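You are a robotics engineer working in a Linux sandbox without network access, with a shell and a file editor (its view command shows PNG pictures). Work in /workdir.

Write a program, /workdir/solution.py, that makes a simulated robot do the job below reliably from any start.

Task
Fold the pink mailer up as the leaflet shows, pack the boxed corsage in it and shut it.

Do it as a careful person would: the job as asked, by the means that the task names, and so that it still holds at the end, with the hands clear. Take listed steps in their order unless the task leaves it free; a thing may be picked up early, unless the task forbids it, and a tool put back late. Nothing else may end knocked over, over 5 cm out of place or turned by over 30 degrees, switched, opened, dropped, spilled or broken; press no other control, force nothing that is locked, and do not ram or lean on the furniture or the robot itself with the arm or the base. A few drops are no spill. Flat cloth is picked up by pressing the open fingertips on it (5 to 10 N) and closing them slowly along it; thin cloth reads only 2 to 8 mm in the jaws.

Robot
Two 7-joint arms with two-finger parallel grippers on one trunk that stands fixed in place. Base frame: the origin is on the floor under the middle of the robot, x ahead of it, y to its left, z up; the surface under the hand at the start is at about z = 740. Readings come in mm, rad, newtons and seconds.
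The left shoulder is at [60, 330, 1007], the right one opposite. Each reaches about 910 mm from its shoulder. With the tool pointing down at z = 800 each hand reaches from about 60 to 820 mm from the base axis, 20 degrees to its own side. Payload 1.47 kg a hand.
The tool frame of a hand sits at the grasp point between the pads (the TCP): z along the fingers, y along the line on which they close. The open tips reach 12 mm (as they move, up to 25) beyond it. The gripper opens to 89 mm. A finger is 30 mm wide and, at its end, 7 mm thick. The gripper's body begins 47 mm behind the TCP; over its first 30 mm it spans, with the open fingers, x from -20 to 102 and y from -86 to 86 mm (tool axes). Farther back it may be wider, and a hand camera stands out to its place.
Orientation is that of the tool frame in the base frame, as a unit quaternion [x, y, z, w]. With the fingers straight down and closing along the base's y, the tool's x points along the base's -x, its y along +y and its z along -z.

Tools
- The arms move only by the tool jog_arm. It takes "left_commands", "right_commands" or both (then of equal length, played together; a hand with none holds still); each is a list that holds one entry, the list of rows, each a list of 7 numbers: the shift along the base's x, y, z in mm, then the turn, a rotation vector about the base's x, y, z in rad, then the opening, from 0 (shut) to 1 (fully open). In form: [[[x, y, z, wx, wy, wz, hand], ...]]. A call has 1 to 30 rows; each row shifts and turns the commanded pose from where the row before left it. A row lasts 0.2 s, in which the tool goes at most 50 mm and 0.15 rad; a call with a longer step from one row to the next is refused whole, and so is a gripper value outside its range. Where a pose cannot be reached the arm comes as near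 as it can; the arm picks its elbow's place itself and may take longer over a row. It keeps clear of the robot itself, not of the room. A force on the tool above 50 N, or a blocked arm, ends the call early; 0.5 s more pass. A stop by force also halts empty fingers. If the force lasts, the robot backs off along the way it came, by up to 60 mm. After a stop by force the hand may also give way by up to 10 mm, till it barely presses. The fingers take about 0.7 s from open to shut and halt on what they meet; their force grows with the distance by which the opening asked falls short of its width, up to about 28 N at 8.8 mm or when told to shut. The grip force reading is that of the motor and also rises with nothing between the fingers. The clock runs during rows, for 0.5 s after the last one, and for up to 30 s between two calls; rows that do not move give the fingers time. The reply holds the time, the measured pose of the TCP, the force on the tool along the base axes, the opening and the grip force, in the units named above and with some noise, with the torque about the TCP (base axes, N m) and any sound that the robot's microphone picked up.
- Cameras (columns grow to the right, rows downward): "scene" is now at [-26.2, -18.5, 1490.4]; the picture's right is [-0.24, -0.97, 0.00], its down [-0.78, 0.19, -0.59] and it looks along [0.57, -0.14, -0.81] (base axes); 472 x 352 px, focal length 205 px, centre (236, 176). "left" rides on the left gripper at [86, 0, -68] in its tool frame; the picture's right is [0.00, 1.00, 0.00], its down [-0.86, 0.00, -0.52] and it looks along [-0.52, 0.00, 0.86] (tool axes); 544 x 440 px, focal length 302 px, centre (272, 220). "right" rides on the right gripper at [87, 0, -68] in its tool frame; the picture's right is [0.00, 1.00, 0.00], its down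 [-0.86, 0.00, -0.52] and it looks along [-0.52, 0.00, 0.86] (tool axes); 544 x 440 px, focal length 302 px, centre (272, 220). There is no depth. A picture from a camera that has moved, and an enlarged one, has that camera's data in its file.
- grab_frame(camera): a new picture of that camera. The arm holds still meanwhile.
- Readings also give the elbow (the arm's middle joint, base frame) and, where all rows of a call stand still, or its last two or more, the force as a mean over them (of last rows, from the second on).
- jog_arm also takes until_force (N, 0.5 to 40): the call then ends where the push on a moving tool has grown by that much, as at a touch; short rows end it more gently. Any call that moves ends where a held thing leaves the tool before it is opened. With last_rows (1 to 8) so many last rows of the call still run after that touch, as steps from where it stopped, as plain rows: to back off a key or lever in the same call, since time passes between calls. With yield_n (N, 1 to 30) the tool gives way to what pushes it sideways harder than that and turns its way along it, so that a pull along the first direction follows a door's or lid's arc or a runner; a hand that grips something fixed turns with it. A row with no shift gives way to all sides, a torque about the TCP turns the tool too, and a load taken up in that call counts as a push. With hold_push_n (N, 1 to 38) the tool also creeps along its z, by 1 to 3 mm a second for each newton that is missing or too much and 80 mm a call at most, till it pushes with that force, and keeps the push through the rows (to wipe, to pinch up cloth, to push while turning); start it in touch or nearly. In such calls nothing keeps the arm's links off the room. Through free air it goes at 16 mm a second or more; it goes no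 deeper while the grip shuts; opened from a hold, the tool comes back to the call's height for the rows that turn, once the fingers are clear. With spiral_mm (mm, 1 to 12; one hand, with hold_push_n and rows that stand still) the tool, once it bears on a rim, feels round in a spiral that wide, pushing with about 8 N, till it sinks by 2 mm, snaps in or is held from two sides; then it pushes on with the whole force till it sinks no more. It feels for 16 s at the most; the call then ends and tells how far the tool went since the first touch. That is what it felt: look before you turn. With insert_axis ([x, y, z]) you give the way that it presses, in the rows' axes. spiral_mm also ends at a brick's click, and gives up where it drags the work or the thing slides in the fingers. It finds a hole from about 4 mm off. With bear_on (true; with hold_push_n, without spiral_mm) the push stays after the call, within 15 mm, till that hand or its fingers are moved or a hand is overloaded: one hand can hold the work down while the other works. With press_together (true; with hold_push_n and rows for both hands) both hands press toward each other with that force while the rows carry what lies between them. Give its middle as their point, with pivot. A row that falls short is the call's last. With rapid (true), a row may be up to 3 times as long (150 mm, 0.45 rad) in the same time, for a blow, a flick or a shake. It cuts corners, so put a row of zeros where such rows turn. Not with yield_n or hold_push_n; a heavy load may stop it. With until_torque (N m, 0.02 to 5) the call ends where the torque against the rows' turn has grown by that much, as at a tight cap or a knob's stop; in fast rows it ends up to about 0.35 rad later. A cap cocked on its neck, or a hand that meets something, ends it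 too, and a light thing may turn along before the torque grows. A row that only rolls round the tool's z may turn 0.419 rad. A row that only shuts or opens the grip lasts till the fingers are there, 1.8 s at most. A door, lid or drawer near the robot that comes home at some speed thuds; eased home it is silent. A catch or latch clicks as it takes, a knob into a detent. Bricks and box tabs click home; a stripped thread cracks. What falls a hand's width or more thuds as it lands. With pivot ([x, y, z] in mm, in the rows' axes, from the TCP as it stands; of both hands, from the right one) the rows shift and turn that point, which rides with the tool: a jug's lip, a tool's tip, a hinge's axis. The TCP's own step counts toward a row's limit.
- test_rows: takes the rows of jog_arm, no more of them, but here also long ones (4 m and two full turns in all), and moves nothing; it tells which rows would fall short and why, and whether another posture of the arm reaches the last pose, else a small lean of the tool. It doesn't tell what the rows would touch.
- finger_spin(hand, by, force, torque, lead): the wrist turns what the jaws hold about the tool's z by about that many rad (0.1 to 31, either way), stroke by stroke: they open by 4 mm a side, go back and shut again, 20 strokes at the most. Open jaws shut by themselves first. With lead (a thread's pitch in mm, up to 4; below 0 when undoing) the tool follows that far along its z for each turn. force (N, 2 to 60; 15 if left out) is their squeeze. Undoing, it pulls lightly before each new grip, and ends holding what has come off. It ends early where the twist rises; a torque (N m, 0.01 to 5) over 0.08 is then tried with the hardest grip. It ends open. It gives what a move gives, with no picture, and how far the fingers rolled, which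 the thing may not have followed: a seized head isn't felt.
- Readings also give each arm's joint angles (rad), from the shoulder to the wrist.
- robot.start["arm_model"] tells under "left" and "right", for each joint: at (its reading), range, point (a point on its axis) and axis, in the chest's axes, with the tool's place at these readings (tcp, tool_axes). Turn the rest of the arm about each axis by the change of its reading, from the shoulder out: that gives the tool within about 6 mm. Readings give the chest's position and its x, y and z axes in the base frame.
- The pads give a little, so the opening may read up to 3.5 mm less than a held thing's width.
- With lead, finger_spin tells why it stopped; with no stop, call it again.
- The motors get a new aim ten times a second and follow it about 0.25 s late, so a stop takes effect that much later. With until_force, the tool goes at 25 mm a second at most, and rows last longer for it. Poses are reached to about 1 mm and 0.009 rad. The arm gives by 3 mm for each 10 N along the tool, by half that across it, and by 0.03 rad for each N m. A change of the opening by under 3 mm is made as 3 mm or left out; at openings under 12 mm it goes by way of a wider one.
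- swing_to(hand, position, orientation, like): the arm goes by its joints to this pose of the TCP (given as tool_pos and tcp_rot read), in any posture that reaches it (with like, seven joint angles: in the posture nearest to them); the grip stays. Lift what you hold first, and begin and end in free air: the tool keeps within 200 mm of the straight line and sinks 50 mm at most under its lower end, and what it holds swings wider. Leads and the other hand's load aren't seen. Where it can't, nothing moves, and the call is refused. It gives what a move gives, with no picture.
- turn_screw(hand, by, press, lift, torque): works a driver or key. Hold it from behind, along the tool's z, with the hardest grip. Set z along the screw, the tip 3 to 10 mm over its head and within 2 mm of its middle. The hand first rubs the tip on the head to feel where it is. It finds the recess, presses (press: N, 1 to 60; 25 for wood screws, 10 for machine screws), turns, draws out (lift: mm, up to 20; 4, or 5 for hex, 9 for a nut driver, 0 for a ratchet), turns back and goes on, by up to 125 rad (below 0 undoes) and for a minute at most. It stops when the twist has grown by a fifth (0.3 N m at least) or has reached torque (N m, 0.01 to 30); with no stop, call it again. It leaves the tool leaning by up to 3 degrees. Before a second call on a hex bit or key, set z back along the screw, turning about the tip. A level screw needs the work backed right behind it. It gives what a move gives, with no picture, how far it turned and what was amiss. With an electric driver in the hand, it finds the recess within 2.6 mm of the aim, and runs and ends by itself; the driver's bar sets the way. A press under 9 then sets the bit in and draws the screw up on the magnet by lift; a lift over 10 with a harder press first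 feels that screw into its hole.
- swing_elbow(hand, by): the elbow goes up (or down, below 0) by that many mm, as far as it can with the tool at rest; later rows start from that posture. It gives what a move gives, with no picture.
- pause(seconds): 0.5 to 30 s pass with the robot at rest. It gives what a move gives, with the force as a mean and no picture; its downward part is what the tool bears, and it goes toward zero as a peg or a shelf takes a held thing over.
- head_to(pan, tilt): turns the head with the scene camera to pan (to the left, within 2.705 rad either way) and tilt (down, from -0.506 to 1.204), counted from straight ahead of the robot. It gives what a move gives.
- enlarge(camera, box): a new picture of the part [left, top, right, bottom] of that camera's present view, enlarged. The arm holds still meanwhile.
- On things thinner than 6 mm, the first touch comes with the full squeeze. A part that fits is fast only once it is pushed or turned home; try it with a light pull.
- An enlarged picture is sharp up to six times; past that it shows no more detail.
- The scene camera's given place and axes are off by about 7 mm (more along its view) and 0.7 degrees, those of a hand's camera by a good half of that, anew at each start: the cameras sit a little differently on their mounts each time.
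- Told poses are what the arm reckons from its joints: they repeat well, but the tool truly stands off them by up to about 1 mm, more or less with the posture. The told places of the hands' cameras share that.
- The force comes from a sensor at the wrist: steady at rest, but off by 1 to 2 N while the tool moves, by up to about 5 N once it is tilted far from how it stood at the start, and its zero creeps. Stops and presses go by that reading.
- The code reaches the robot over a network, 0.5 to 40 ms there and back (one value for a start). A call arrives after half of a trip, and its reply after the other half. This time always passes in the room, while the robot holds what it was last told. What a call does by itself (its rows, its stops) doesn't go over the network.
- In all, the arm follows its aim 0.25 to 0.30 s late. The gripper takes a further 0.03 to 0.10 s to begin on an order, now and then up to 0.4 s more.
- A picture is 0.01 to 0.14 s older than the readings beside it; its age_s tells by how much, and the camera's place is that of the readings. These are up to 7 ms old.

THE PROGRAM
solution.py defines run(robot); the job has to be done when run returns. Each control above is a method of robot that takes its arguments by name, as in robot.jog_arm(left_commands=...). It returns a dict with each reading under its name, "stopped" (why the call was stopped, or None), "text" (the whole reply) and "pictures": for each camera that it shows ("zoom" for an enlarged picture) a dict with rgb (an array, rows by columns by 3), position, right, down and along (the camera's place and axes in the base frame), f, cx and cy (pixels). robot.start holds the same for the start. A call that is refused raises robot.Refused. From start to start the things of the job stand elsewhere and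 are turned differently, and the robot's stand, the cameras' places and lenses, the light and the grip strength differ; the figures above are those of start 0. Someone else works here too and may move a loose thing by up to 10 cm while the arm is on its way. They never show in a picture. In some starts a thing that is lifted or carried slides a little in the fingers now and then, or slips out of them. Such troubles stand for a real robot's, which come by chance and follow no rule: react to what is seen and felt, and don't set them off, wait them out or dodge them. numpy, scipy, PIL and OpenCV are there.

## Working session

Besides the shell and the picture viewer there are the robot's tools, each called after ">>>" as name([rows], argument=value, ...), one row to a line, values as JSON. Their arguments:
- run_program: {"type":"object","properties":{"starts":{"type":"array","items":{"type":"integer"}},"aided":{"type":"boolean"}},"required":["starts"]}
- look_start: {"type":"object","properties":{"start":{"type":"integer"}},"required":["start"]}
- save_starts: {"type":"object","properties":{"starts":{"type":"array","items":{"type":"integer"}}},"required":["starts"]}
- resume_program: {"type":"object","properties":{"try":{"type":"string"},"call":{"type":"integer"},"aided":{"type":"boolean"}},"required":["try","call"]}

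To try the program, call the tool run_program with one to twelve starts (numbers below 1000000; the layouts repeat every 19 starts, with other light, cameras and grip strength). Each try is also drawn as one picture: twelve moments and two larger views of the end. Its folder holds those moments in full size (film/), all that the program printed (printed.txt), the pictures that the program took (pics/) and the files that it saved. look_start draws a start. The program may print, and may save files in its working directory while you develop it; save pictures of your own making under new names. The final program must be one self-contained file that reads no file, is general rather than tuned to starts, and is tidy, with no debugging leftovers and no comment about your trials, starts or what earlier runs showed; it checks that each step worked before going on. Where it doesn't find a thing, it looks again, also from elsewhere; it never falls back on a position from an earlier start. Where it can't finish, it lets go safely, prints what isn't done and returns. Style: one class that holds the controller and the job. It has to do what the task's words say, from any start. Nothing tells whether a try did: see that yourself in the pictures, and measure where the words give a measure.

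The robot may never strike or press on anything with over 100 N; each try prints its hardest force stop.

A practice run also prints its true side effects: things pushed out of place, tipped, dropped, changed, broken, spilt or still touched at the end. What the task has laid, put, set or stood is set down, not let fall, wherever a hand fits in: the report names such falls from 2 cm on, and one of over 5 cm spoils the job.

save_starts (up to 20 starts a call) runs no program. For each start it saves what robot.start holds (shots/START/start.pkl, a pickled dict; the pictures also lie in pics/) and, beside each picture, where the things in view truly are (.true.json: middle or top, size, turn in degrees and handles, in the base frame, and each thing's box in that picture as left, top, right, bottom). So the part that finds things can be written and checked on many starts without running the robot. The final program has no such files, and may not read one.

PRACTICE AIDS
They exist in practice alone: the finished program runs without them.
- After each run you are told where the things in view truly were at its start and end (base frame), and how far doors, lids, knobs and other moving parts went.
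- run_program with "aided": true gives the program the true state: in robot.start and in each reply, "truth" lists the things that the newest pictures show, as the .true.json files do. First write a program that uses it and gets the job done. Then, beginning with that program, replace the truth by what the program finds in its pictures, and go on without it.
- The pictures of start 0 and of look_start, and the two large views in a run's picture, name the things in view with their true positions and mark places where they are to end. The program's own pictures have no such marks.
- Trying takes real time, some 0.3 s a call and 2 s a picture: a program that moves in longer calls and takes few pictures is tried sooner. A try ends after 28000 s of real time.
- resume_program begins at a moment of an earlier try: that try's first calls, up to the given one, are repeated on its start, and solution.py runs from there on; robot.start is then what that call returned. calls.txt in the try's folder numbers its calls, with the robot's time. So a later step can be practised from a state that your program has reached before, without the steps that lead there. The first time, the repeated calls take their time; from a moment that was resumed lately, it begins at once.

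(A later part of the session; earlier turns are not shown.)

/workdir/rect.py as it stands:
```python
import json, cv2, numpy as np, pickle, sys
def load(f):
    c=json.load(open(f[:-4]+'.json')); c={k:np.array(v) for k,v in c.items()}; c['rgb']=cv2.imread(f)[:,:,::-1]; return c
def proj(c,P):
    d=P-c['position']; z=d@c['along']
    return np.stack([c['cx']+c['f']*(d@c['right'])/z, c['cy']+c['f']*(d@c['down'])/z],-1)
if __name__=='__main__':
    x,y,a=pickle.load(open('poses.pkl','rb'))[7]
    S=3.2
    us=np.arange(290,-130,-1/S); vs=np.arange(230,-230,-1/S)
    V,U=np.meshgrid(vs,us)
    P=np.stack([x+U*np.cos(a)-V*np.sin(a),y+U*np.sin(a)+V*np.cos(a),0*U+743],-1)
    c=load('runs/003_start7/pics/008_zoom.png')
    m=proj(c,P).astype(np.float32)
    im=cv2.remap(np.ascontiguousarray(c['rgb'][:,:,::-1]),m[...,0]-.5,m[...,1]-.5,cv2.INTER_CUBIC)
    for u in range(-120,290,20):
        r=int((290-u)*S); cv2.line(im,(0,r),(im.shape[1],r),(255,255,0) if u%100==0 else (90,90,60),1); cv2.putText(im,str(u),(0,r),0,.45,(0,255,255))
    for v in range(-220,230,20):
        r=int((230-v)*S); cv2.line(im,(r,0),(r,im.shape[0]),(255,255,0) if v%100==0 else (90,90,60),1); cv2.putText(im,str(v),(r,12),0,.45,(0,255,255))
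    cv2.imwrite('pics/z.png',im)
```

```bash
cd /workdir && wc -l job.py dev2.py t6.py && cat mk3.sh fin.sh t6.py && sed -n 1,420p job.py
```

```text
 1296 job.py
   90 dev2.py
    3 t6.py
 1389 total
#!/bin/bash
cat job.py dev2.py "$@" > solution.py; python3 -m py_compile solution.py
#!/bin/bash
grep -v -E '^\s*self\.(note|fine|seen|spotted)\(' job.py > solution.py; python3 -m py_compile solution.py
START=0
def main(j):
    j.do_job(); j.wait(10); j.look(RIGHT); j.note('10s')
"""Folds a card mailer from its flat blank with two arms, packs the boxed corsage in it and shuts it.

Lengths are in millimetres and angles in degrees. The mailer's frame stands on the table under the middle
of the mailer's base: u runs toward the lid, v to the left and z up.
"""
import re

import cv2
import numpy as np
from scipy.linalg import block_diag
from scipy.spatial.distance import cdist
from scipy.spatial.transform import Rotation

LEFT, RIGHT = 1, -1
NAME = {LEFT: 'left', RIGHT: 'right'}
DOWN = np.diag([-1.0, 1.0, -1.0])
FULL = 89.0
TABLE = 740.0
ELBOW_ROOM = {LEFT: 700.0, RIGHT: 325.0}
ELBOW_IN = {LEFT: 390.0, RIGHT: 280.0}

CAMERAS = ['scene', 'left', 'right']
MOUNT_SLACK = np.repeat([[6, 0.7], [3.5, 0.4], [3.5, 0.4]], 3, 1)
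VIEW_SLACK = np.repeat([[0.4, 0.027], [0.8, 0.15], [0.8, 0.15]], 3, 1)

CARD = 3.0
HALF_U, HALF_V = 56.5, 93.2
WALL = 59.0
EAR_V = 89.9
LID, TUCK, WING_V = 109.5, 53.0, 82.0
CORSAGE = (94.0, 54.0, 34.0)


def vec(*x):
    return np.array(x, float)


def rot(axis, degrees):
    return Rotation.from_euler(axis, degrees, degrees=True).as_matrix()


def cos(degrees):
    return np.cos(np.radians(degrees))


def sin(degrees):
    return np.sin(np.radians(degrees))


def polar(degrees, radius, height=1.5):
    return radius * cos(degrees), height + radius * sin(degrees)


def hand(side, lean=0.0, yaw=0.0, pitch=0.0, swing=0.0):
    """Tool axes in the mailer's frame: fingers down, turned by yaw, then the wrist leant out to
    its own side, pitched toward the robot and swung round the vertical toward the robot."""
    return rot('z', side * swing) @ rot('y', -pitch) @ rot('x', -side * lean) @ rot('z', side * yaw) @ DOWN


def on_lid(angle, along, v=0.0, inward=0.0):
    """A point in the frame of the lid, which stands this many degrees forward of upright."""
    return vec(HALF_U + 0.5, v, WALL + 1.5) + rot('y', -angle) @ vec(-inward, 0, along)


def on_tuck(angle, fold, along, v=0.0, inward=0.0):
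    return on_lid(angle, LID, v) + rot('y', -angle - fold) @ vec(-inward, 0, along)


def reach(width):
    """How far the fingertips stand beyond the TCP at this opening."""
    return np.sqrt(55.0 ** 2 - (width / 2 - 9) ** 2) - 30


def grid(span, step):
    """Level shifts on a square grid."""
    return np.mgrid[-span:span + step / 2:step, -span:span + step / 2:step, :1].reshape(3, -1).T


def sample(image, pixels):
    spots = np.float32(pixels - 0.5).reshape(-1, pixels.shape[-2], 2)
    return cv2.remap(image, spots, None, cv2.INTER_LINEAR).reshape(pixels.shape[:-1] + image.shape[2:])


def arc(u, v, radius, first, last):
    return [(u + radius * cos(angle), v + radius * sin(angle)) for angle in np.linspace(first, last, 5)]


def across(*corners):
    """The corners of a panel that is symmetric about the mailer's middle line, from those of its left half."""
    return [(corners[0][0], -corners[0][1]), *corners, *[(u, -v) for u, v in corners[:0:-1]]]


def along(*corners):
    return [(u, v) for v, u in across(*[corner[::-1] for corner in corners])]


def cut_pattern():
    """Each panel's parent and its corners in the flat blank; the first two are the ends of its crease."""
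    ear = [(113.7, EAR_V), (59.8, EAR_V), (60.8, 143), (97.8, 143), (112.3, 118)]
    panels = {'base': (None, across((-HALF_U, HALF_V), (HALF_U, HALF_V))),
              'front wall': ('base', across((-HALF_U, EAR_V), (-115.5, EAR_V), (-115.5, 11), (-106, 4.5))),
              'back wall': ('base', across((HALF_U, EAR_V), (115.5, EAR_V))),
              'lid': ('back wall', across((115.5, WING_V), (225, WING_V))),
              'tuck flap': ('lid', across((225, 78), *arc(258, 58, 20, 90, 0)))}
    for side, name in NAME.items():
        half = {'front ear': ('front wall', [(-u, v) for u, v in ear]),
                'back ear': ('back wall', ear),
                'outer wall': ('base', along((58, HALF_V), (58, 152.4))),
                'wall top': (name + ' outer wall', along((54.5, 152.4), (54.5, 159.1))),
                'inner wall': (name + ' wall top', along((54.5, 159.1), (51, 216.5))),
                'lid wing': ('lid', [(118.5, WING_V), (218.5, WING_V), (201.5, 132.5), (165, 132.5), (141, 118), (126, 104), (119.5, 90)])}
        panels.update({f'{name} {part}': (parent, [(u, side * v) for u, v in corners]) for part, (parent, corners) in half.items()})
    return panels


def outline_points(panels, spacing=5.0):
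    """Points along every panel's border: panel number, place and outward direction. Where the card is cut they lie on both
    of its faces, at a crease in its middle. Also gives a map of the blank with the panels' numbers, two cells to the millimetre."""
    numbers, found = np.full((1200, 1200), 255, np.uint8), []
    for number, (_, corners) in enumerate(panels.values()):
        corners = np.array(corners)
        cv2.fillPoly(numbers, [np.int32(corners[:, ::-1] * 2 + 600)], number)
        turn = np.sign(cv2.contourArea(np.float32(corners), True))
        for start, end in zip(corners, np.roll(corners, -1, 0)):
            length = np.linalg.norm(end - start)
            count, (du, dv) = max(1, int(length / spacing)), (end - start) / length
            found += [(number, *start + (end - start) * (k + 0.5) / count, 0, turn * dv, -turn * du, 0) for k in range(count)]
    found = np.array(found)
    cut = numbers[tuple(np.int32((found[:, 1:3] + 1.2 * found[:, 4:6]) * 2 + 600).T)] == 255
    face = np.eye(7)[3] * CARD / 2
    found = np.vstack([found[~cut], found[cut] + face, found[cut] - face])
    return found[:, 0].astype(int), found[:, 1:4], found[:, 4:], numbers


PANELS = cut_pattern()
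HINGES = list(PANELS)[1:]
PANEL_OF, BORDER, OUTWARD, PANEL_MAP = outline_points(PANELS)

ROSE = np.array([(0, 0, 20)] + [(12 * cos(angle), 12 * sin(angle), 15) for angle in range(0, 360, 60)])
LEAVES = np.array([(end * a, end * b, 6) for a, b in ((33.5, 15.5), (5.5, 17), (-23, 16)) for end in (1, -1)])
BESIDE_ROSE = np.array([(end * a, b, z) for a, b, z in ((29, 0, 14), (39, 17, 4), (39, -17, 4)) for end in (1, -1)])
PAD_RIM = np.array([(a, side * 24, 4, 0, side, 0) for a in range(-40, 41, 10) for side in (1, -1)]
                   + [(end * 44, b, 4, end, 0, 0) for b in (-20, -13, 13, 20) for end in (1, -1)])


class MailerJob:
    def __init__(self, robot):
        self.robot = robot
        self.reading = robot.start
        self.aim, self.width, self.strain, self.holds = {}, {}, {}, {}
        for side in NAME:
            self.aim[side] = self.measured(side)
            self.width[side] = float(self.reading[NAME[side] + '_opening'])
        self.origin, self.axes = vec(420, 80, TABLE), np.eye(3)
        self.fold = dict.fromkeys(HINGES, 0.0)
        self.clicks = self.overloads = 0
        self.scene = None
        self.mounts, self.knowledge = np.zeros((3, 6)), np.diag(MOUNT_SLACK.ravel() ** -2.0)

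    # ------------------------------------------------------------------ motion

    def call(self, tool, **arguments):
        reply = getattr(self.robot, tool)(**arguments)
        self.clicks += reply['text'].count('click')
        if 'left_tool_pos' in reply:
            self.reading = reply
        return reply

    def measured(self, side):
        name = NAME[side]
        return vec(*self.reading[name + '_tool_pos']), Rotation.from_quat(self.reading[name + '_tcp_rot']).as_matrix()

    def force(self, side):
        return self.axes.T @ vec(*self.reading[NAME[side] + '_contact_force'])

    @property
    def heading(self):
        return np.degrees(np.arctan2(self.axes[1, 0], self.axes[0, 0]))

    def world(self, point):
        return self.origin + np.asarray(point, float) @ self.axes.T

    def local(self, point):
        return (np.asarray(point, float) - self.origin) @ self.axes

    def tip(self, side):
        position, axes = self.measured(side)
        return self.local(position + axes[:, 2] * reach(self.reading[NAME[side] + '_opening']))

    def at(self, point, axes, width=0.0, toward=None):
        """The way point that puts the middle between the fingertips on a point of the mailer's frame,
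        or, with toward, the inner edge of the fingertip that lies in that direction."""
        offset = vec(0, 0, reach(width))
        if toward is not None:
            offset[1] = width / 2 * np.sign(axes[:, 1] @ toward)
        return self.world(point - axes @ offset), self.axes @ axes, width

    @staticmethod
    def divide(start, way, step, turn):
        """Way points so close together that each is one row."""
        (position, axes), points = start, []
        for goal, goal_axes, width in way:
            spin = Rotation.from_matrix(goal_axes @ axes.T).as_rotvec()
            count = max(1, int(np.ceil(max(np.linalg.norm(goal - position) / step, np.linalg.norm(spin) / turn))))
            points += [(position + (goal - position) * part, Rotation.from_rotvec(spin * part).as_matrix() @ axes, width)
                       for part in np.arange(1, count + 1) / count]
            position, axes = goal, goal_axes
        return points

    def rows(self, side, points):
        rows = []
        for position, axes, width in points:
            spin = Rotation.from_matrix(axes @ self.aim[side][1].T).as_rotvec()
            rows.append([*map(float, position - self.aim[side][0]), *map(float, spin), float(np.clip(width / FULL, 0, 1))])
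            self.aim[side], self.width[side] = (position, axes), width
        return rows

    def move(self, ways, step=45.0, turn=0.145, **options):
        """Plays lists of way points (position, axes, opening), one list for each hand that moves.
        Gives the reason if the hands were stopped by what they met."""
        while True:
            ways = {side: self.divide(self.aim[side], way, step, turn) for side, way in ways.items()}
            count = max(map(len, ways.values()))
            ways = {side: way + way[-1:] * (count - len(way)) for side, way in ways.items()}
            commands = {NAME[side] + '_commands': [self.rows(side, way[:30])] for side, way in ways.items()}
            stopped, done = self.call('jog_arm', **commands, **options)['stopped'], 30
            for side in ways:
                if stopped or options or np.linalg.norm(self.measured(side)[0] - self.aim[side][0]) > 8 + np.linalg.norm(self.force(side)):
                    self.settle(side)
            if stopped:
                where = re.search(r'row (\d+) \((\w+) hand', stopped)
                if 'limit' in stopped:
                    self.renew_holds()
                if not where or where[2] in map(NAME.get, ways) and 'left the tool' not in stopped:
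                    return stopped
                done = int(where[1])
            if done >= count:
                return None
            ways = {side: way[done:] for side, way in ways.items()}

    def go(self, side, *way, **options):
        return self.move({side: list(way)}, **options)

    def here(self, side, shift=(0, 0, 0), width=None):
        position, axes = self.aim[side]
        return position + self.axes @ vec(*shift), axes, self.width[side] if width is None else width

    def settle(self, side):
        self.aim[side] = self.measured(side)

    def wait(self, seconds):
        self.call('pause', seconds=seconds)

    # ------------------------------------------------------------------ arm postures

    def chain(self, side, joints):
        """Tool position, tool axes, joint places and joint axes for many postures at once."""
        model = self.robot.start['arm_model'][NAME[side]]
        points = np.array(model['point']) + self.robot.start['chest position']
        turn, shift = np.broadcast_to(np.eye(3), (len(joints), 3, 3)), np.zeros((len(joints), 3))
        places, axes = [], []
        for point, axis, angle in zip(points, np.array(model['axis']), (joints - model['at']).T):
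            places.append(turn @ point + shift)
            axes.append(turn @ axis)
            turn = turn @ Rotation.from_rotvec(np.outer(angle, axis)).as_matrix()
            shift = places[-1] - turn @ point
        tool = turn @ (np.array(model['tcp']) + self.robot.start['chest position']) + shift
        return tool, turn @ np.array(model['tool_axes']).T, np.stack(places, 1), np.stack(axes, 1)

    def approach(self, side, joints, position, axes, elbow_y=None):
        """One least-motion step of many postures toward a tool pose; also gives the error and the joint places."""
        tool, tool_axes, places, joint_axes = self.chain(side, joints)
        jacobian = np.concatenate([np.cross(joint_axes, tool[:, None] - places) / 1000, joint_axes], 2)
        error = np.hstack([(position - tool) / 1000, Rotation.from_matrix(axes @ tool_axes.transpose(0, 2, 1)).as_rotvec()])
        if elbow_y is not None:
            lever = np.cross(joint_axes, places[:, 3:4] - places)[:, :, 1:2] / 1000
            lever[:, 3:] = 0
            jacobian = np.concatenate([jacobian, lever], 2)
            error = np.hstack([error, (elbow_y - places[:, 3, 1])[:, None] / 1000])
        square = jacobian.transpose(0, 2, 1) @ jacobian + 1e-4 * np.eye(error.shape[1])
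        step = (jacobian @ np.linalg.solve(square, error[:, :, None]))[:, :, 0]
        step /= np.maximum(1, np.abs(step).max(1, keepdims=True) / 0.6)
        return joints + step, np.linalg.norm(error, axis=1), places

    def cramp(self, side, joints, places):
        """How near postures are to a joint's end, the other arm or the room beside the shoulder; 1 is too near."""
        limits = np.array(self.robot.start['arm_model'][NAME[side]]['range'])
        room = np.degrees(np.minimum(joints - limits[:, 0], limits[:, 1] - joints))
        room[:, 3] = np.minimum(room[:, 3] + 8, np.degrees(joints[:, 3]) - 20)
        outside = side * places[:, 3:5, 1].T - np.array([[ELBOW_ROOM[side]], [ELBOW_ROOM[side] + 25]])
        return np.maximum.reduce([(30 - room.min(1)) / 20, (outside.max(0) + 50) / 50, (ELBOW_IN[side] - side * places[:, 3, 1]) / 200])

    def strain_of(self, side, joints, start, way):
        """The worst cramp or haste of the joints that each posture leads to along a way."""
        worst = np.zeros(len(joints))
        for position, axes, _ in self.divide(start, way, 45.0, 0.145):
            before = joints
            for _ in range(2):
                joints, _, places = self.approach(side, joints, position, axes)
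            worst = np.maximum.reduce([worst, self.cramp(side, joints, places), np.abs(joints - before).max(1) / 0.36])
        return worst

    def postures(self, side, position, axes):
        """Postures all round the elbow's circle that put the tool in this pose."""
        seeds = np.radians([[q1, q2, q3, 130, q5, q6, 0] for q1, q2, q3 in ((35, -5, 0), (-30, 20, 60), (90, 20, -60), (90, -30, -90))
                            for q5, q6 in ((-30, 55), (80, 50), (-90, 50), (-90, -50))])
        elbows = side * np.arange(100, min(ELBOW_ROOM[side], 600), 27)
        joints = np.tile(seeds, (len(elbows), 1))
        for _ in range(30):
            joints, error, _ = self.approach(side, joints, position, axes, np.repeat(elbows, len(seeds)))
        joints = (joints[error < 0.003] + np.pi) % (2 * np.pi) - np.pi
        return joints[np.unique(joints.round(1), axis=0, return_index=True)[1]]

    def enter(self, side, way):
        """Goes to the first point of a way through free air, in a posture that can follow the rest."""
        now = vec(*self.reading[NAME[side] + '_joint angles'])
        staying = self.strain_of(side, now[None], self.aim[side], way)[0]
        joints = self.postures(side, *way[0][:2]) if staying > 0.75 else []
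        if len(joints):
            strain = self.strain_of(side, joints, way[0][:2], way)
            detour = np.zeros(len(joints))
            room = max(ELBOW_ROOM[side], *side * self.chain(side, now[None])[2][0, 3:5, 1])
            for part in np.linspace(0.1, 0.9, 9):
                tool, _, places, _ = self.chain(side, now + (joints - now) * part)
                astray = tool - (1 - part) * self.aim[side][0] - part * way[0][0]
                detour = np.maximum.reduce([detour, (np.linalg.norm(astray, axis=1) - 50) / 100, (-astray[:, 2] - 15) / 30,
                                            (side * places[:, 3:5, 1].T - room).max(0) / 20])
            cost = np.maximum(strain, 0.5) + 0.02 * np.abs(joints - now).sum(1) + 0.3 * (joints[:, 5] < 0) + detour
            for best in np.argsort(cost)[:min(4, sum(cost < staying))]:
                self.note(f'plan {NAME[side]} stay {staying:.2f} best {strain[best]:.2f}+{detour[best]:.2f} {np.degrees(joints[best]).round()}')
                try:
                    self.call('swing_to', hand=NAME[side], position=way[0][0].tolist(), like=joints[best].tolist(),
                              orientation=Rotation.from_matrix(way[0][1]).as_quat().tolist())
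                except self.robot.Refused as why:
                    self.note(f'plan refused {why}')
                    continue
                self.settle(side)
                break
        self.go(side, way[0])

    # ------------------------------------------------------------------ cameras

    def view(self, picture, camera, blur=0.9):
        """A picture with its pinkness and the slope of that."""
        rgb = np.float32(picture['rgb'])
        red = cv2.GaussianBlur(rgb[..., 0] - rgb[..., 1], (0, 0), blur)
        red /= max(np.percentile(red, 99), 25)
        slope = np.dstack([cv2.Sobel(red, -1, 1, 0), cv2.Sobel(red, -1, 0, 1)]) / 8 * 2.5 * np.hypot(blur, 0.9)
        return dict(picture, rgb=rgb, camera=camera, red=red, slope=slope, nudge=np.zeros(6),
                    axes=np.array([picture['right'], picture['down'], picture['along']], float).T)

    def picture(self, name):
        return self.view(self.call('grab_frame', camera=name)['pictures'][name], CAMERAS.index(name))

    def zoom(self, point, half):
        """An enlarged picture from the head, so many pixels to either side of a point of the base frame."""
        half, size = vec(half, 0.75 * half), vec(*self.scene['red'].shape[::-1])
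        middle = np.clip(self.project(self.scene, point)[0], half, size - half)
        box = np.int32([middle - half, middle + half]).ravel().tolist()
        return self.view(self.call('enlarge', camera='scene', box=box)['pictures']['zoom'], 0)

    def camera(self, view, change=0.0):
        mount = self.mounts[view['camera']] + view['nudge'] + change
        return view['position'] + view['axes'] @ mount[:3], view['axes'] @ Rotation.from_rotvec(mount[3:], degrees=True).as_matrix()

    def project(self, view, points, change=0.0):
        """Pixels of points of the base frame, and the pixels to a millimetre there."""
        eye, axes = self.camera(view, change)
        seen = (points - eye) @ axes
        scale = view['f'] / np.maximum(seen[..., 2], 20)
        return seen[..., :2] * scale[..., None] + (view['cx'], view['cy']), scale

    def rays(self, view, pixels):
        flat = (pixels - (view['cx'], view['cy'])) / view['f']
        return np.concatenate([flat, np.ones_like(flat[..., :1])], -1) @ self.camera(view)[1].T

    # ------------------------------------------------------------------ seeing the mailer

    @property
    def shape(self):
        """The mailer as numbers: x, y, heading, roll, pitch, rise and the angles of its creases."""
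        return vec(*self.origin[:2], self.heading, 0, 0, 0, *self.fold.values())

    def adopt(self, shape):
        self.origin, self.axes = vec(*shape[:2], TABLE), rot('z', shape[2])
        self.fold = dict(zip(HINGES, shape[6:]))

    def frames(self, shape):
        """Turn and shift that take each panel from the flat blank to its place."""
        frames = {'base': (rot('ZXY', shape[2:5]), vec(*shape[:2], TABLE + CARD / 2 + shape[5]))}
        for name, angle in zip(HINGES, shape[6:]):
            (turn, shift), crease = frames[PANELS[name][0]], vec(*PANELS[name][1][0], 0)
            outward = OUTWARD[np.argmax(PANEL_OF == len(frames))]
            bent = turn @ cv2.Rodrigues(np.radians(angle) * vec(-outward[1], outward[0], 0))[0]
            frames[name] = bent, shift + (turn - bent) @ crease
        return map(np.array, zip(*frames.values()))

    def border(self, shape):
        turns, shifts = self.frames(shape)
        return np.einsum('nij,nj->ni', turns[PANEL_OF], BORDER) + shifts[PANEL_OF]

    def edges(self, view, shape):
        """The border as this camera sees it: pixels, normals that point away from the pink, scale, and how well each point shows."""
        (turns, shifts), eye, points = self.frames(shape), self.camera(view)[0], self.border(shape)
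        eyes = np.einsum('pji,pj->pi', turns, eye - shifts)
        toward = eyes[PANEL_OF] - BORDER
        toward /= np.linalg.norm(toward, axis=1, keepdims=True)
        face = np.sign(BORDER[:, 2])
        flutes = (face != 0) & (np.sum(toward * OUTWARD, 1) > 0.35)
        outward, up = np.einsum('nij,nj->ni', turns[PANEL_OF], OUTWARD), turns[PANEL_OF, :, 2]
        pixels, scale = self.project(view, points)
        tangent = self.project(view, points + np.cross(up, outward))[0] - pixels
        length = np.linalg.norm(tangent, axis=1)
        normals = tangent[:, ::-1] * (1, -1) / length[:, None]
        away = self.project(view, points + np.where(flutes[:, None], -face[:, None] * up, outward))[0] - pixels
        normals *= np.sign(np.sum(normals * away, 1))[:, None]
        pixels = pixels + normals * (scale * CARD / 2 * (face == 0))[:, None]

        def depths(gap):
            rays = np.einsum('pji,nj->pni', turns, self.rays(view, pixels + normals * (gap * scale)[:, None]))
```

```bash
cd /workdir; cat dev2.py; cat data.py
```

```text
import builtins, json, time, traceback
np.set_printoptions(precision=1, suppress=True, linewidth=200)
_log = open('log.txt', 'w')
def log(*a): builtins.print(*a, file=_log, flush=True)

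MODEL = {'left': {'at': [0.60214, -0.52936, -0.29199, 2.2403, -0.14818, 1.41249, -2.77246], 'range': [[-3.05433, 3.05433], [-2.02458, 2.05949], [-3.05433, 3.05433], [-0.05236, 3.15905], [-3.05433, 3.05433], [-1.65806, 3.10669], [-3.05433, 3.05433]], 'point': [[60.0, 330.0, 0.0], [60.0, 330.0, 0.0], [-61.9, 413.8, 252.9], [-17.6, 401.7, 278.3], [312.9, 285.1, 300.4], [312.9, 285.1, 300.4], [383.9, 257.5, 203.5]], 'axis': [[0.0, 0.0, -1.0], [0.5665, 0.8241, 0.0], [0.4161, -0.286, -0.8632], [0.3377, 0.93, -0.1454], [-0.9203, 0.3586, 0.1565], [0.3632, 0.9317, 0.0005], [-0.0013, 0.0, 1.0]], 'slides': [False, False, False, False, False, False, False], 'tcp': [384.1, 257.5, 53.7], 'tool_axes': [[-1.0, 0.0025, -0.0013], [0.0025, 1.0, 0.0], [0.0013, 0.0, -1.0]]}, 'right': {'at': [0.74037, -0.13317, -0.23021, 2.01568, -0.03229, 1.25507, -2.61887], 'range': [[-3.05433, 3.05433], [-2.02458, 2.05949], [-3.05433, 3.05433], [-0.05236, 3.15905], [-3.05433, 3.05433], [-1.65806, 3.10669], [-3.05433, 3.05433]], 'point': [[60.0, -330.0, 0.0], [60.0, -330.0, 0.0], [31.3, -356.3, 290.4], [76.7, -330.9, 297.2], [381.0, -158.7, 264.7], [381.0, -158.7, 264.7], [447.0, -120.8, 167.8]], 'axis': [[0.0, 0.0, 1.0], [-0.6746, 0.7382, 0.0], [-0.0981, -0.0896, 0.9911], [-0.4899, 0.8713, 0.0303], [0.8241, 0.4741, -0.3098], [-0.4988, 0.8667, -0.0003], [0.0008, 0.0001, -1.0]], 'slides': [False, False, False, False, False, False, False], 'tcp': [447.1, -120.8, 18.0], 'tool_axes': [[-1.0, 0.0006, -0.0008], [0.0006, 1.0, 0.0001], [0.0008, 0.0001, -1.0]]}}
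class Dev(MailerJob):
    def __init__(s, robot, n=0):
        s.n = n; s.truth = {}; s.fresh = set(); s.t0 = time.time()
        s.take(robot.start)
        robot.start.setdefault('arm_model', MODEL); robot.start.setdefault('chest position', [0, 0, 1007])
        MailerJob.__init__(s, robot)
        s.errs = []
    def take(s, r):
        if r.get('truth'): s.fresh = set()
        for t in r.get('truth') or []: s.truth[t['name']] = t; s.fresh.add(t['name'])
    def call(s, tool, **kw):
        s.n += 1
        r = MailerJob.call(s, tool, **kw); s.take(r)
        if 'left_tool_pos' in r:
            with open('q.jsonl', 'a') as o: o.write(json.dumps({'n': s.n, 'tool': tool, 'kw': kw, **{k: r[k] for k in r if k.split('_')[0] in ('left', 'right', 'clock') and ' allow' not in k}}, default=lambda a: np.asarray(a).tolist()) + '\n')
        if r.get('stopped') and 'as much as was asked' not in r['stopped']:
            log('STOP', s.n, r['stopped'][:120])
        return r
    def move(s, ways, **kw):
        st = MailerJob.move(s, ways, **kw)
        for h in ways:
            p, R = s.measured(h); e = p - ways[h][-1][0]; er = Rotation.from_matrix(R @ ways[h][-1][1].T).magnitude()
            if (np.linalg.norm(e) > 5 or er > 0.05) and not kw and not st:
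                log('OFF', s.n, NAME[h], s.axes.T @ e, round(er, 3), s.force(h), s.reading['text'][:150] if np.linalg.norm(e) > 25 else '')
                if np.linalg.norm(e) > 25: s.arms(); raise RuntimeError('short')
            if h == RIGHT and s.reading['right_elbow'][1] < -335: log('ELBOW', s.n, s.reading['right_elbow'])
        return st
    def true_fit(s):
        M = {'pink mailer': ('centre', (0, 0)), 'pink mailer front wall': ('pivot', (-56.5, 0)), 'pink mailer back wall': ('pivot', (56.5, 0)),
             'pink mailer left outer wall': ('pivot', (0, 93.2)), 'pink mailer right outer wall': ('pivot', (0, -93.2))}
        P = [(q, s.truth[n][k][:2]) for n, (k, q) in M.items() if n in s.fresh]
        if len(P) < 3: return None
        a, b = np.array([p[0] for p in P], float), np.array([p[1] for p in P], float)
        H = (a - a.mean(0)).T @ (b - b.mean(0)); ang = np.degrees(np.arctan2(H[0, 1] - H[1, 0], H[0, 0] + H[1, 1]))
        R = rot('z', ang); return vec(*(b.mean(0) - R[:2, :2] @ a.mean(0)), 740), ang
    def true_pose(s):
        f = s.true_fit()
        if f: s.origin, s.axes = f[0], rot('z', f[1])
        s.fold.update({n[12:]: t['now'] for n, t in s.truth.items() if 'now' in t})
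    def angles(s):
        return {(''.join(w[0] for w in n.split()[2:]) if n != 'pink mailer lid' else 'lid'): round(t['now']) for n, t in s.truth.items() if 'now' in t and n in s.fresh}
    def note(s, tag, *hs):
        f = s.true_fit(); m = s.truth.get('pink mailer', {})
        box = f"d{s.local(f[0])[:2]} {f[1] - np.degrees(np.arctan2(s.axes[1, 0], s.axes[0, 0])):.1f}" if f else '?'
        if m.get('tilt'): box += f" TILT{m['tilt']}"
        log(f"[{s.n} {s.reading['clock']:.0f}s] {tag}", *[f"{NAME[h][0]}{s.tip(h)} F{s.force(h)} w{s.reading[NAME[h] + '_opening']:.0f}" for h in hs],
            ' '.join(f'{k}={v}' for k, v in sorted(s.angles().items()) if abs(v) > 1 and (abs(v - 90) > 1 or len(k) == 2 or k == 'lid')), '|', box, ' '.join(l for l in s.reading['text'].split('\n') if l.startswith('heard')))
    def picture(s, cam):
        p = MailerJob.picture(s, cam); s.record(cam); return p
    def zoom(s, *a):
        p = MailerJob.zoom(s, *a); s.record('zoom'); return p
    def seen(s, views, shape, hinges):
        f = s.true_fit(); A = {n[12:]: t['now'] for n, t in s.truth.items() if 'now' in t and n in s.fresh}; F = dict(zip(HINGES, shape[6:]))
        e = shape[:3] - (*f[0][:2], f[1]) if f else vec(0, 0, 0); ag = s.agreement(views, shape)
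        bad = ' '.join(f'{k}={F[k]:.0f}({a:.0f})' for k, a in A.items() if abs(F[k] - a) > (6 if k in hinges else 12))
        s.errs.append(e)
        if bad or np.abs(e[:2]).max() > 2.5 or abs(e[2]) > 1 or ag < 0.5: log(f'  SEE {s.n}', hinges, e, f'ag {ag:.2f}', bad)
        with open('shapes.jsonl', 'a') as o: o.write(json.dumps({'n': s.n, 'shape': shape.tolist(), 'mounts': s.mounts.tolist(), 'hinges': hinges, 'ag': ag, 'knowledge': s.knowledge.tolist(), 'scene': {k: np.asarray(v).tolist() for k, v in s.scene.items() if k in ('position', 'axes', 'f', 'cx', 'cy')}}) + '\n')
    def spotted(s, place, angle, fit):
        c = s.truth.get('boxed corsage')
        log(f'  SPOT {s.n}', place, angle, np.round(fit, 2).tolist(), c and (place - c['centre'] + (0, 0, 17), (angle - c['yaw'] + 90) % 180 - 90))
    def record(s, cam):
        f = s.true_fit()
        with open('looks.jsonl', 'a') as o:
            o.write(json.dumps({'n': s.n, 'cam': cam, 'hs': getattr(s, 'hs', None), 'step': [f.name for f in traceback.extract_stack() if f.filename.endswith('solution.py')][3:-1], 'q': {NAME[h]: s.reading[NAME[h] + '_joint angles'] for h in NAME}, 'pose': f and [*f[0][:2], f[1]], 'angles': {n[12:]: t['now'] for n, t in s.truth.items() if 'now' in t and n in s.fresh},
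                                'corsage': s.truth.get('boxed corsage') if 'boxed corsage' in s.fresh else None,
                                'hands': {NAME[h]: [s.reading[NAME[h] + k] for k in ('_tool_pos', '_tcp_rot', '_opening')] for h in NAME}}) + '\n')
    def arms(s):
        for h in NAME: log('   ', NAME[h], 'elbow', vec(*s.reading[NAME[h] + '_elbow']), 'q', np.degrees(s.reading[NAME[h] + '_joint angles']).round())

def run(robot):
    j = Dev(robot, START)
    try: main(j)
    except Exception as e:
        log('TROUBLE', repr(e), traceback.format_exc()[-600:]); j.note('end', LEFT, RIGHT); j.zoom(j.world((0, 0, 50)), 45); j.picture('left'); j.picture('right')
    if j.errs: log('errs', np.mean(j.errs, 0), np.std(j.errs, 0))
    log('real', round(time.time() - j.t0))
def fine(j,tag,s=LEFT):
    n='pink mailer '+NAME[s]
    a={k[len(n):]:round(t['now'],1) for k,t in j.truth.items() if k.startswith(n) and 'now' in t and 'wall' in k}
    o,t,i=[a.get(k,0) for k in (' outer wall',' wall top',' inner wall')]
    log(f"[{j.n} {j.reading['clock']:.0f}] {tag}", j.tip(s), 'F',j.force(s),'T',np.round(j.reading[NAME[s]+'_wrist_torque'],2).tolist(),'w',j.reading[NAME[s]+'_opening'],'g',j.reading[NAME[s]+'_grip_force'],o,t,round(t+i,1),'other',j.force(-s), ' '.join(l for l in j.reading['text'].split('\n') if l.startswith('heard')))
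Dev.fine = fine
import json, glob, numpy as np, cv2
from rect import load, proj
def records(run):
    R=[json.loads(l) for l in open(f'runs/{run}/looks.jsonl')]
    F=[f for f in sorted(glob.glob(f'runs/{run}/pics/*.png')) if '/000_' not in f]
    out=[]
    for r,f in zip(R,F):
        assert f.endswith(r['cam']+'.png'),(f,r['cam'])
        r['file']=f; out.append(r)
    return out
def looks(run):
    """groups: list of records that belong to one look"""
    R=records(run); G=[]
    for r in R:
        if 'look' in r['step'] and G and r['cam'] in('zoom','scene') and 'look' in G[-1][0]['step']: G[-1].append(r)
        else: G.append([r])
    return G
```

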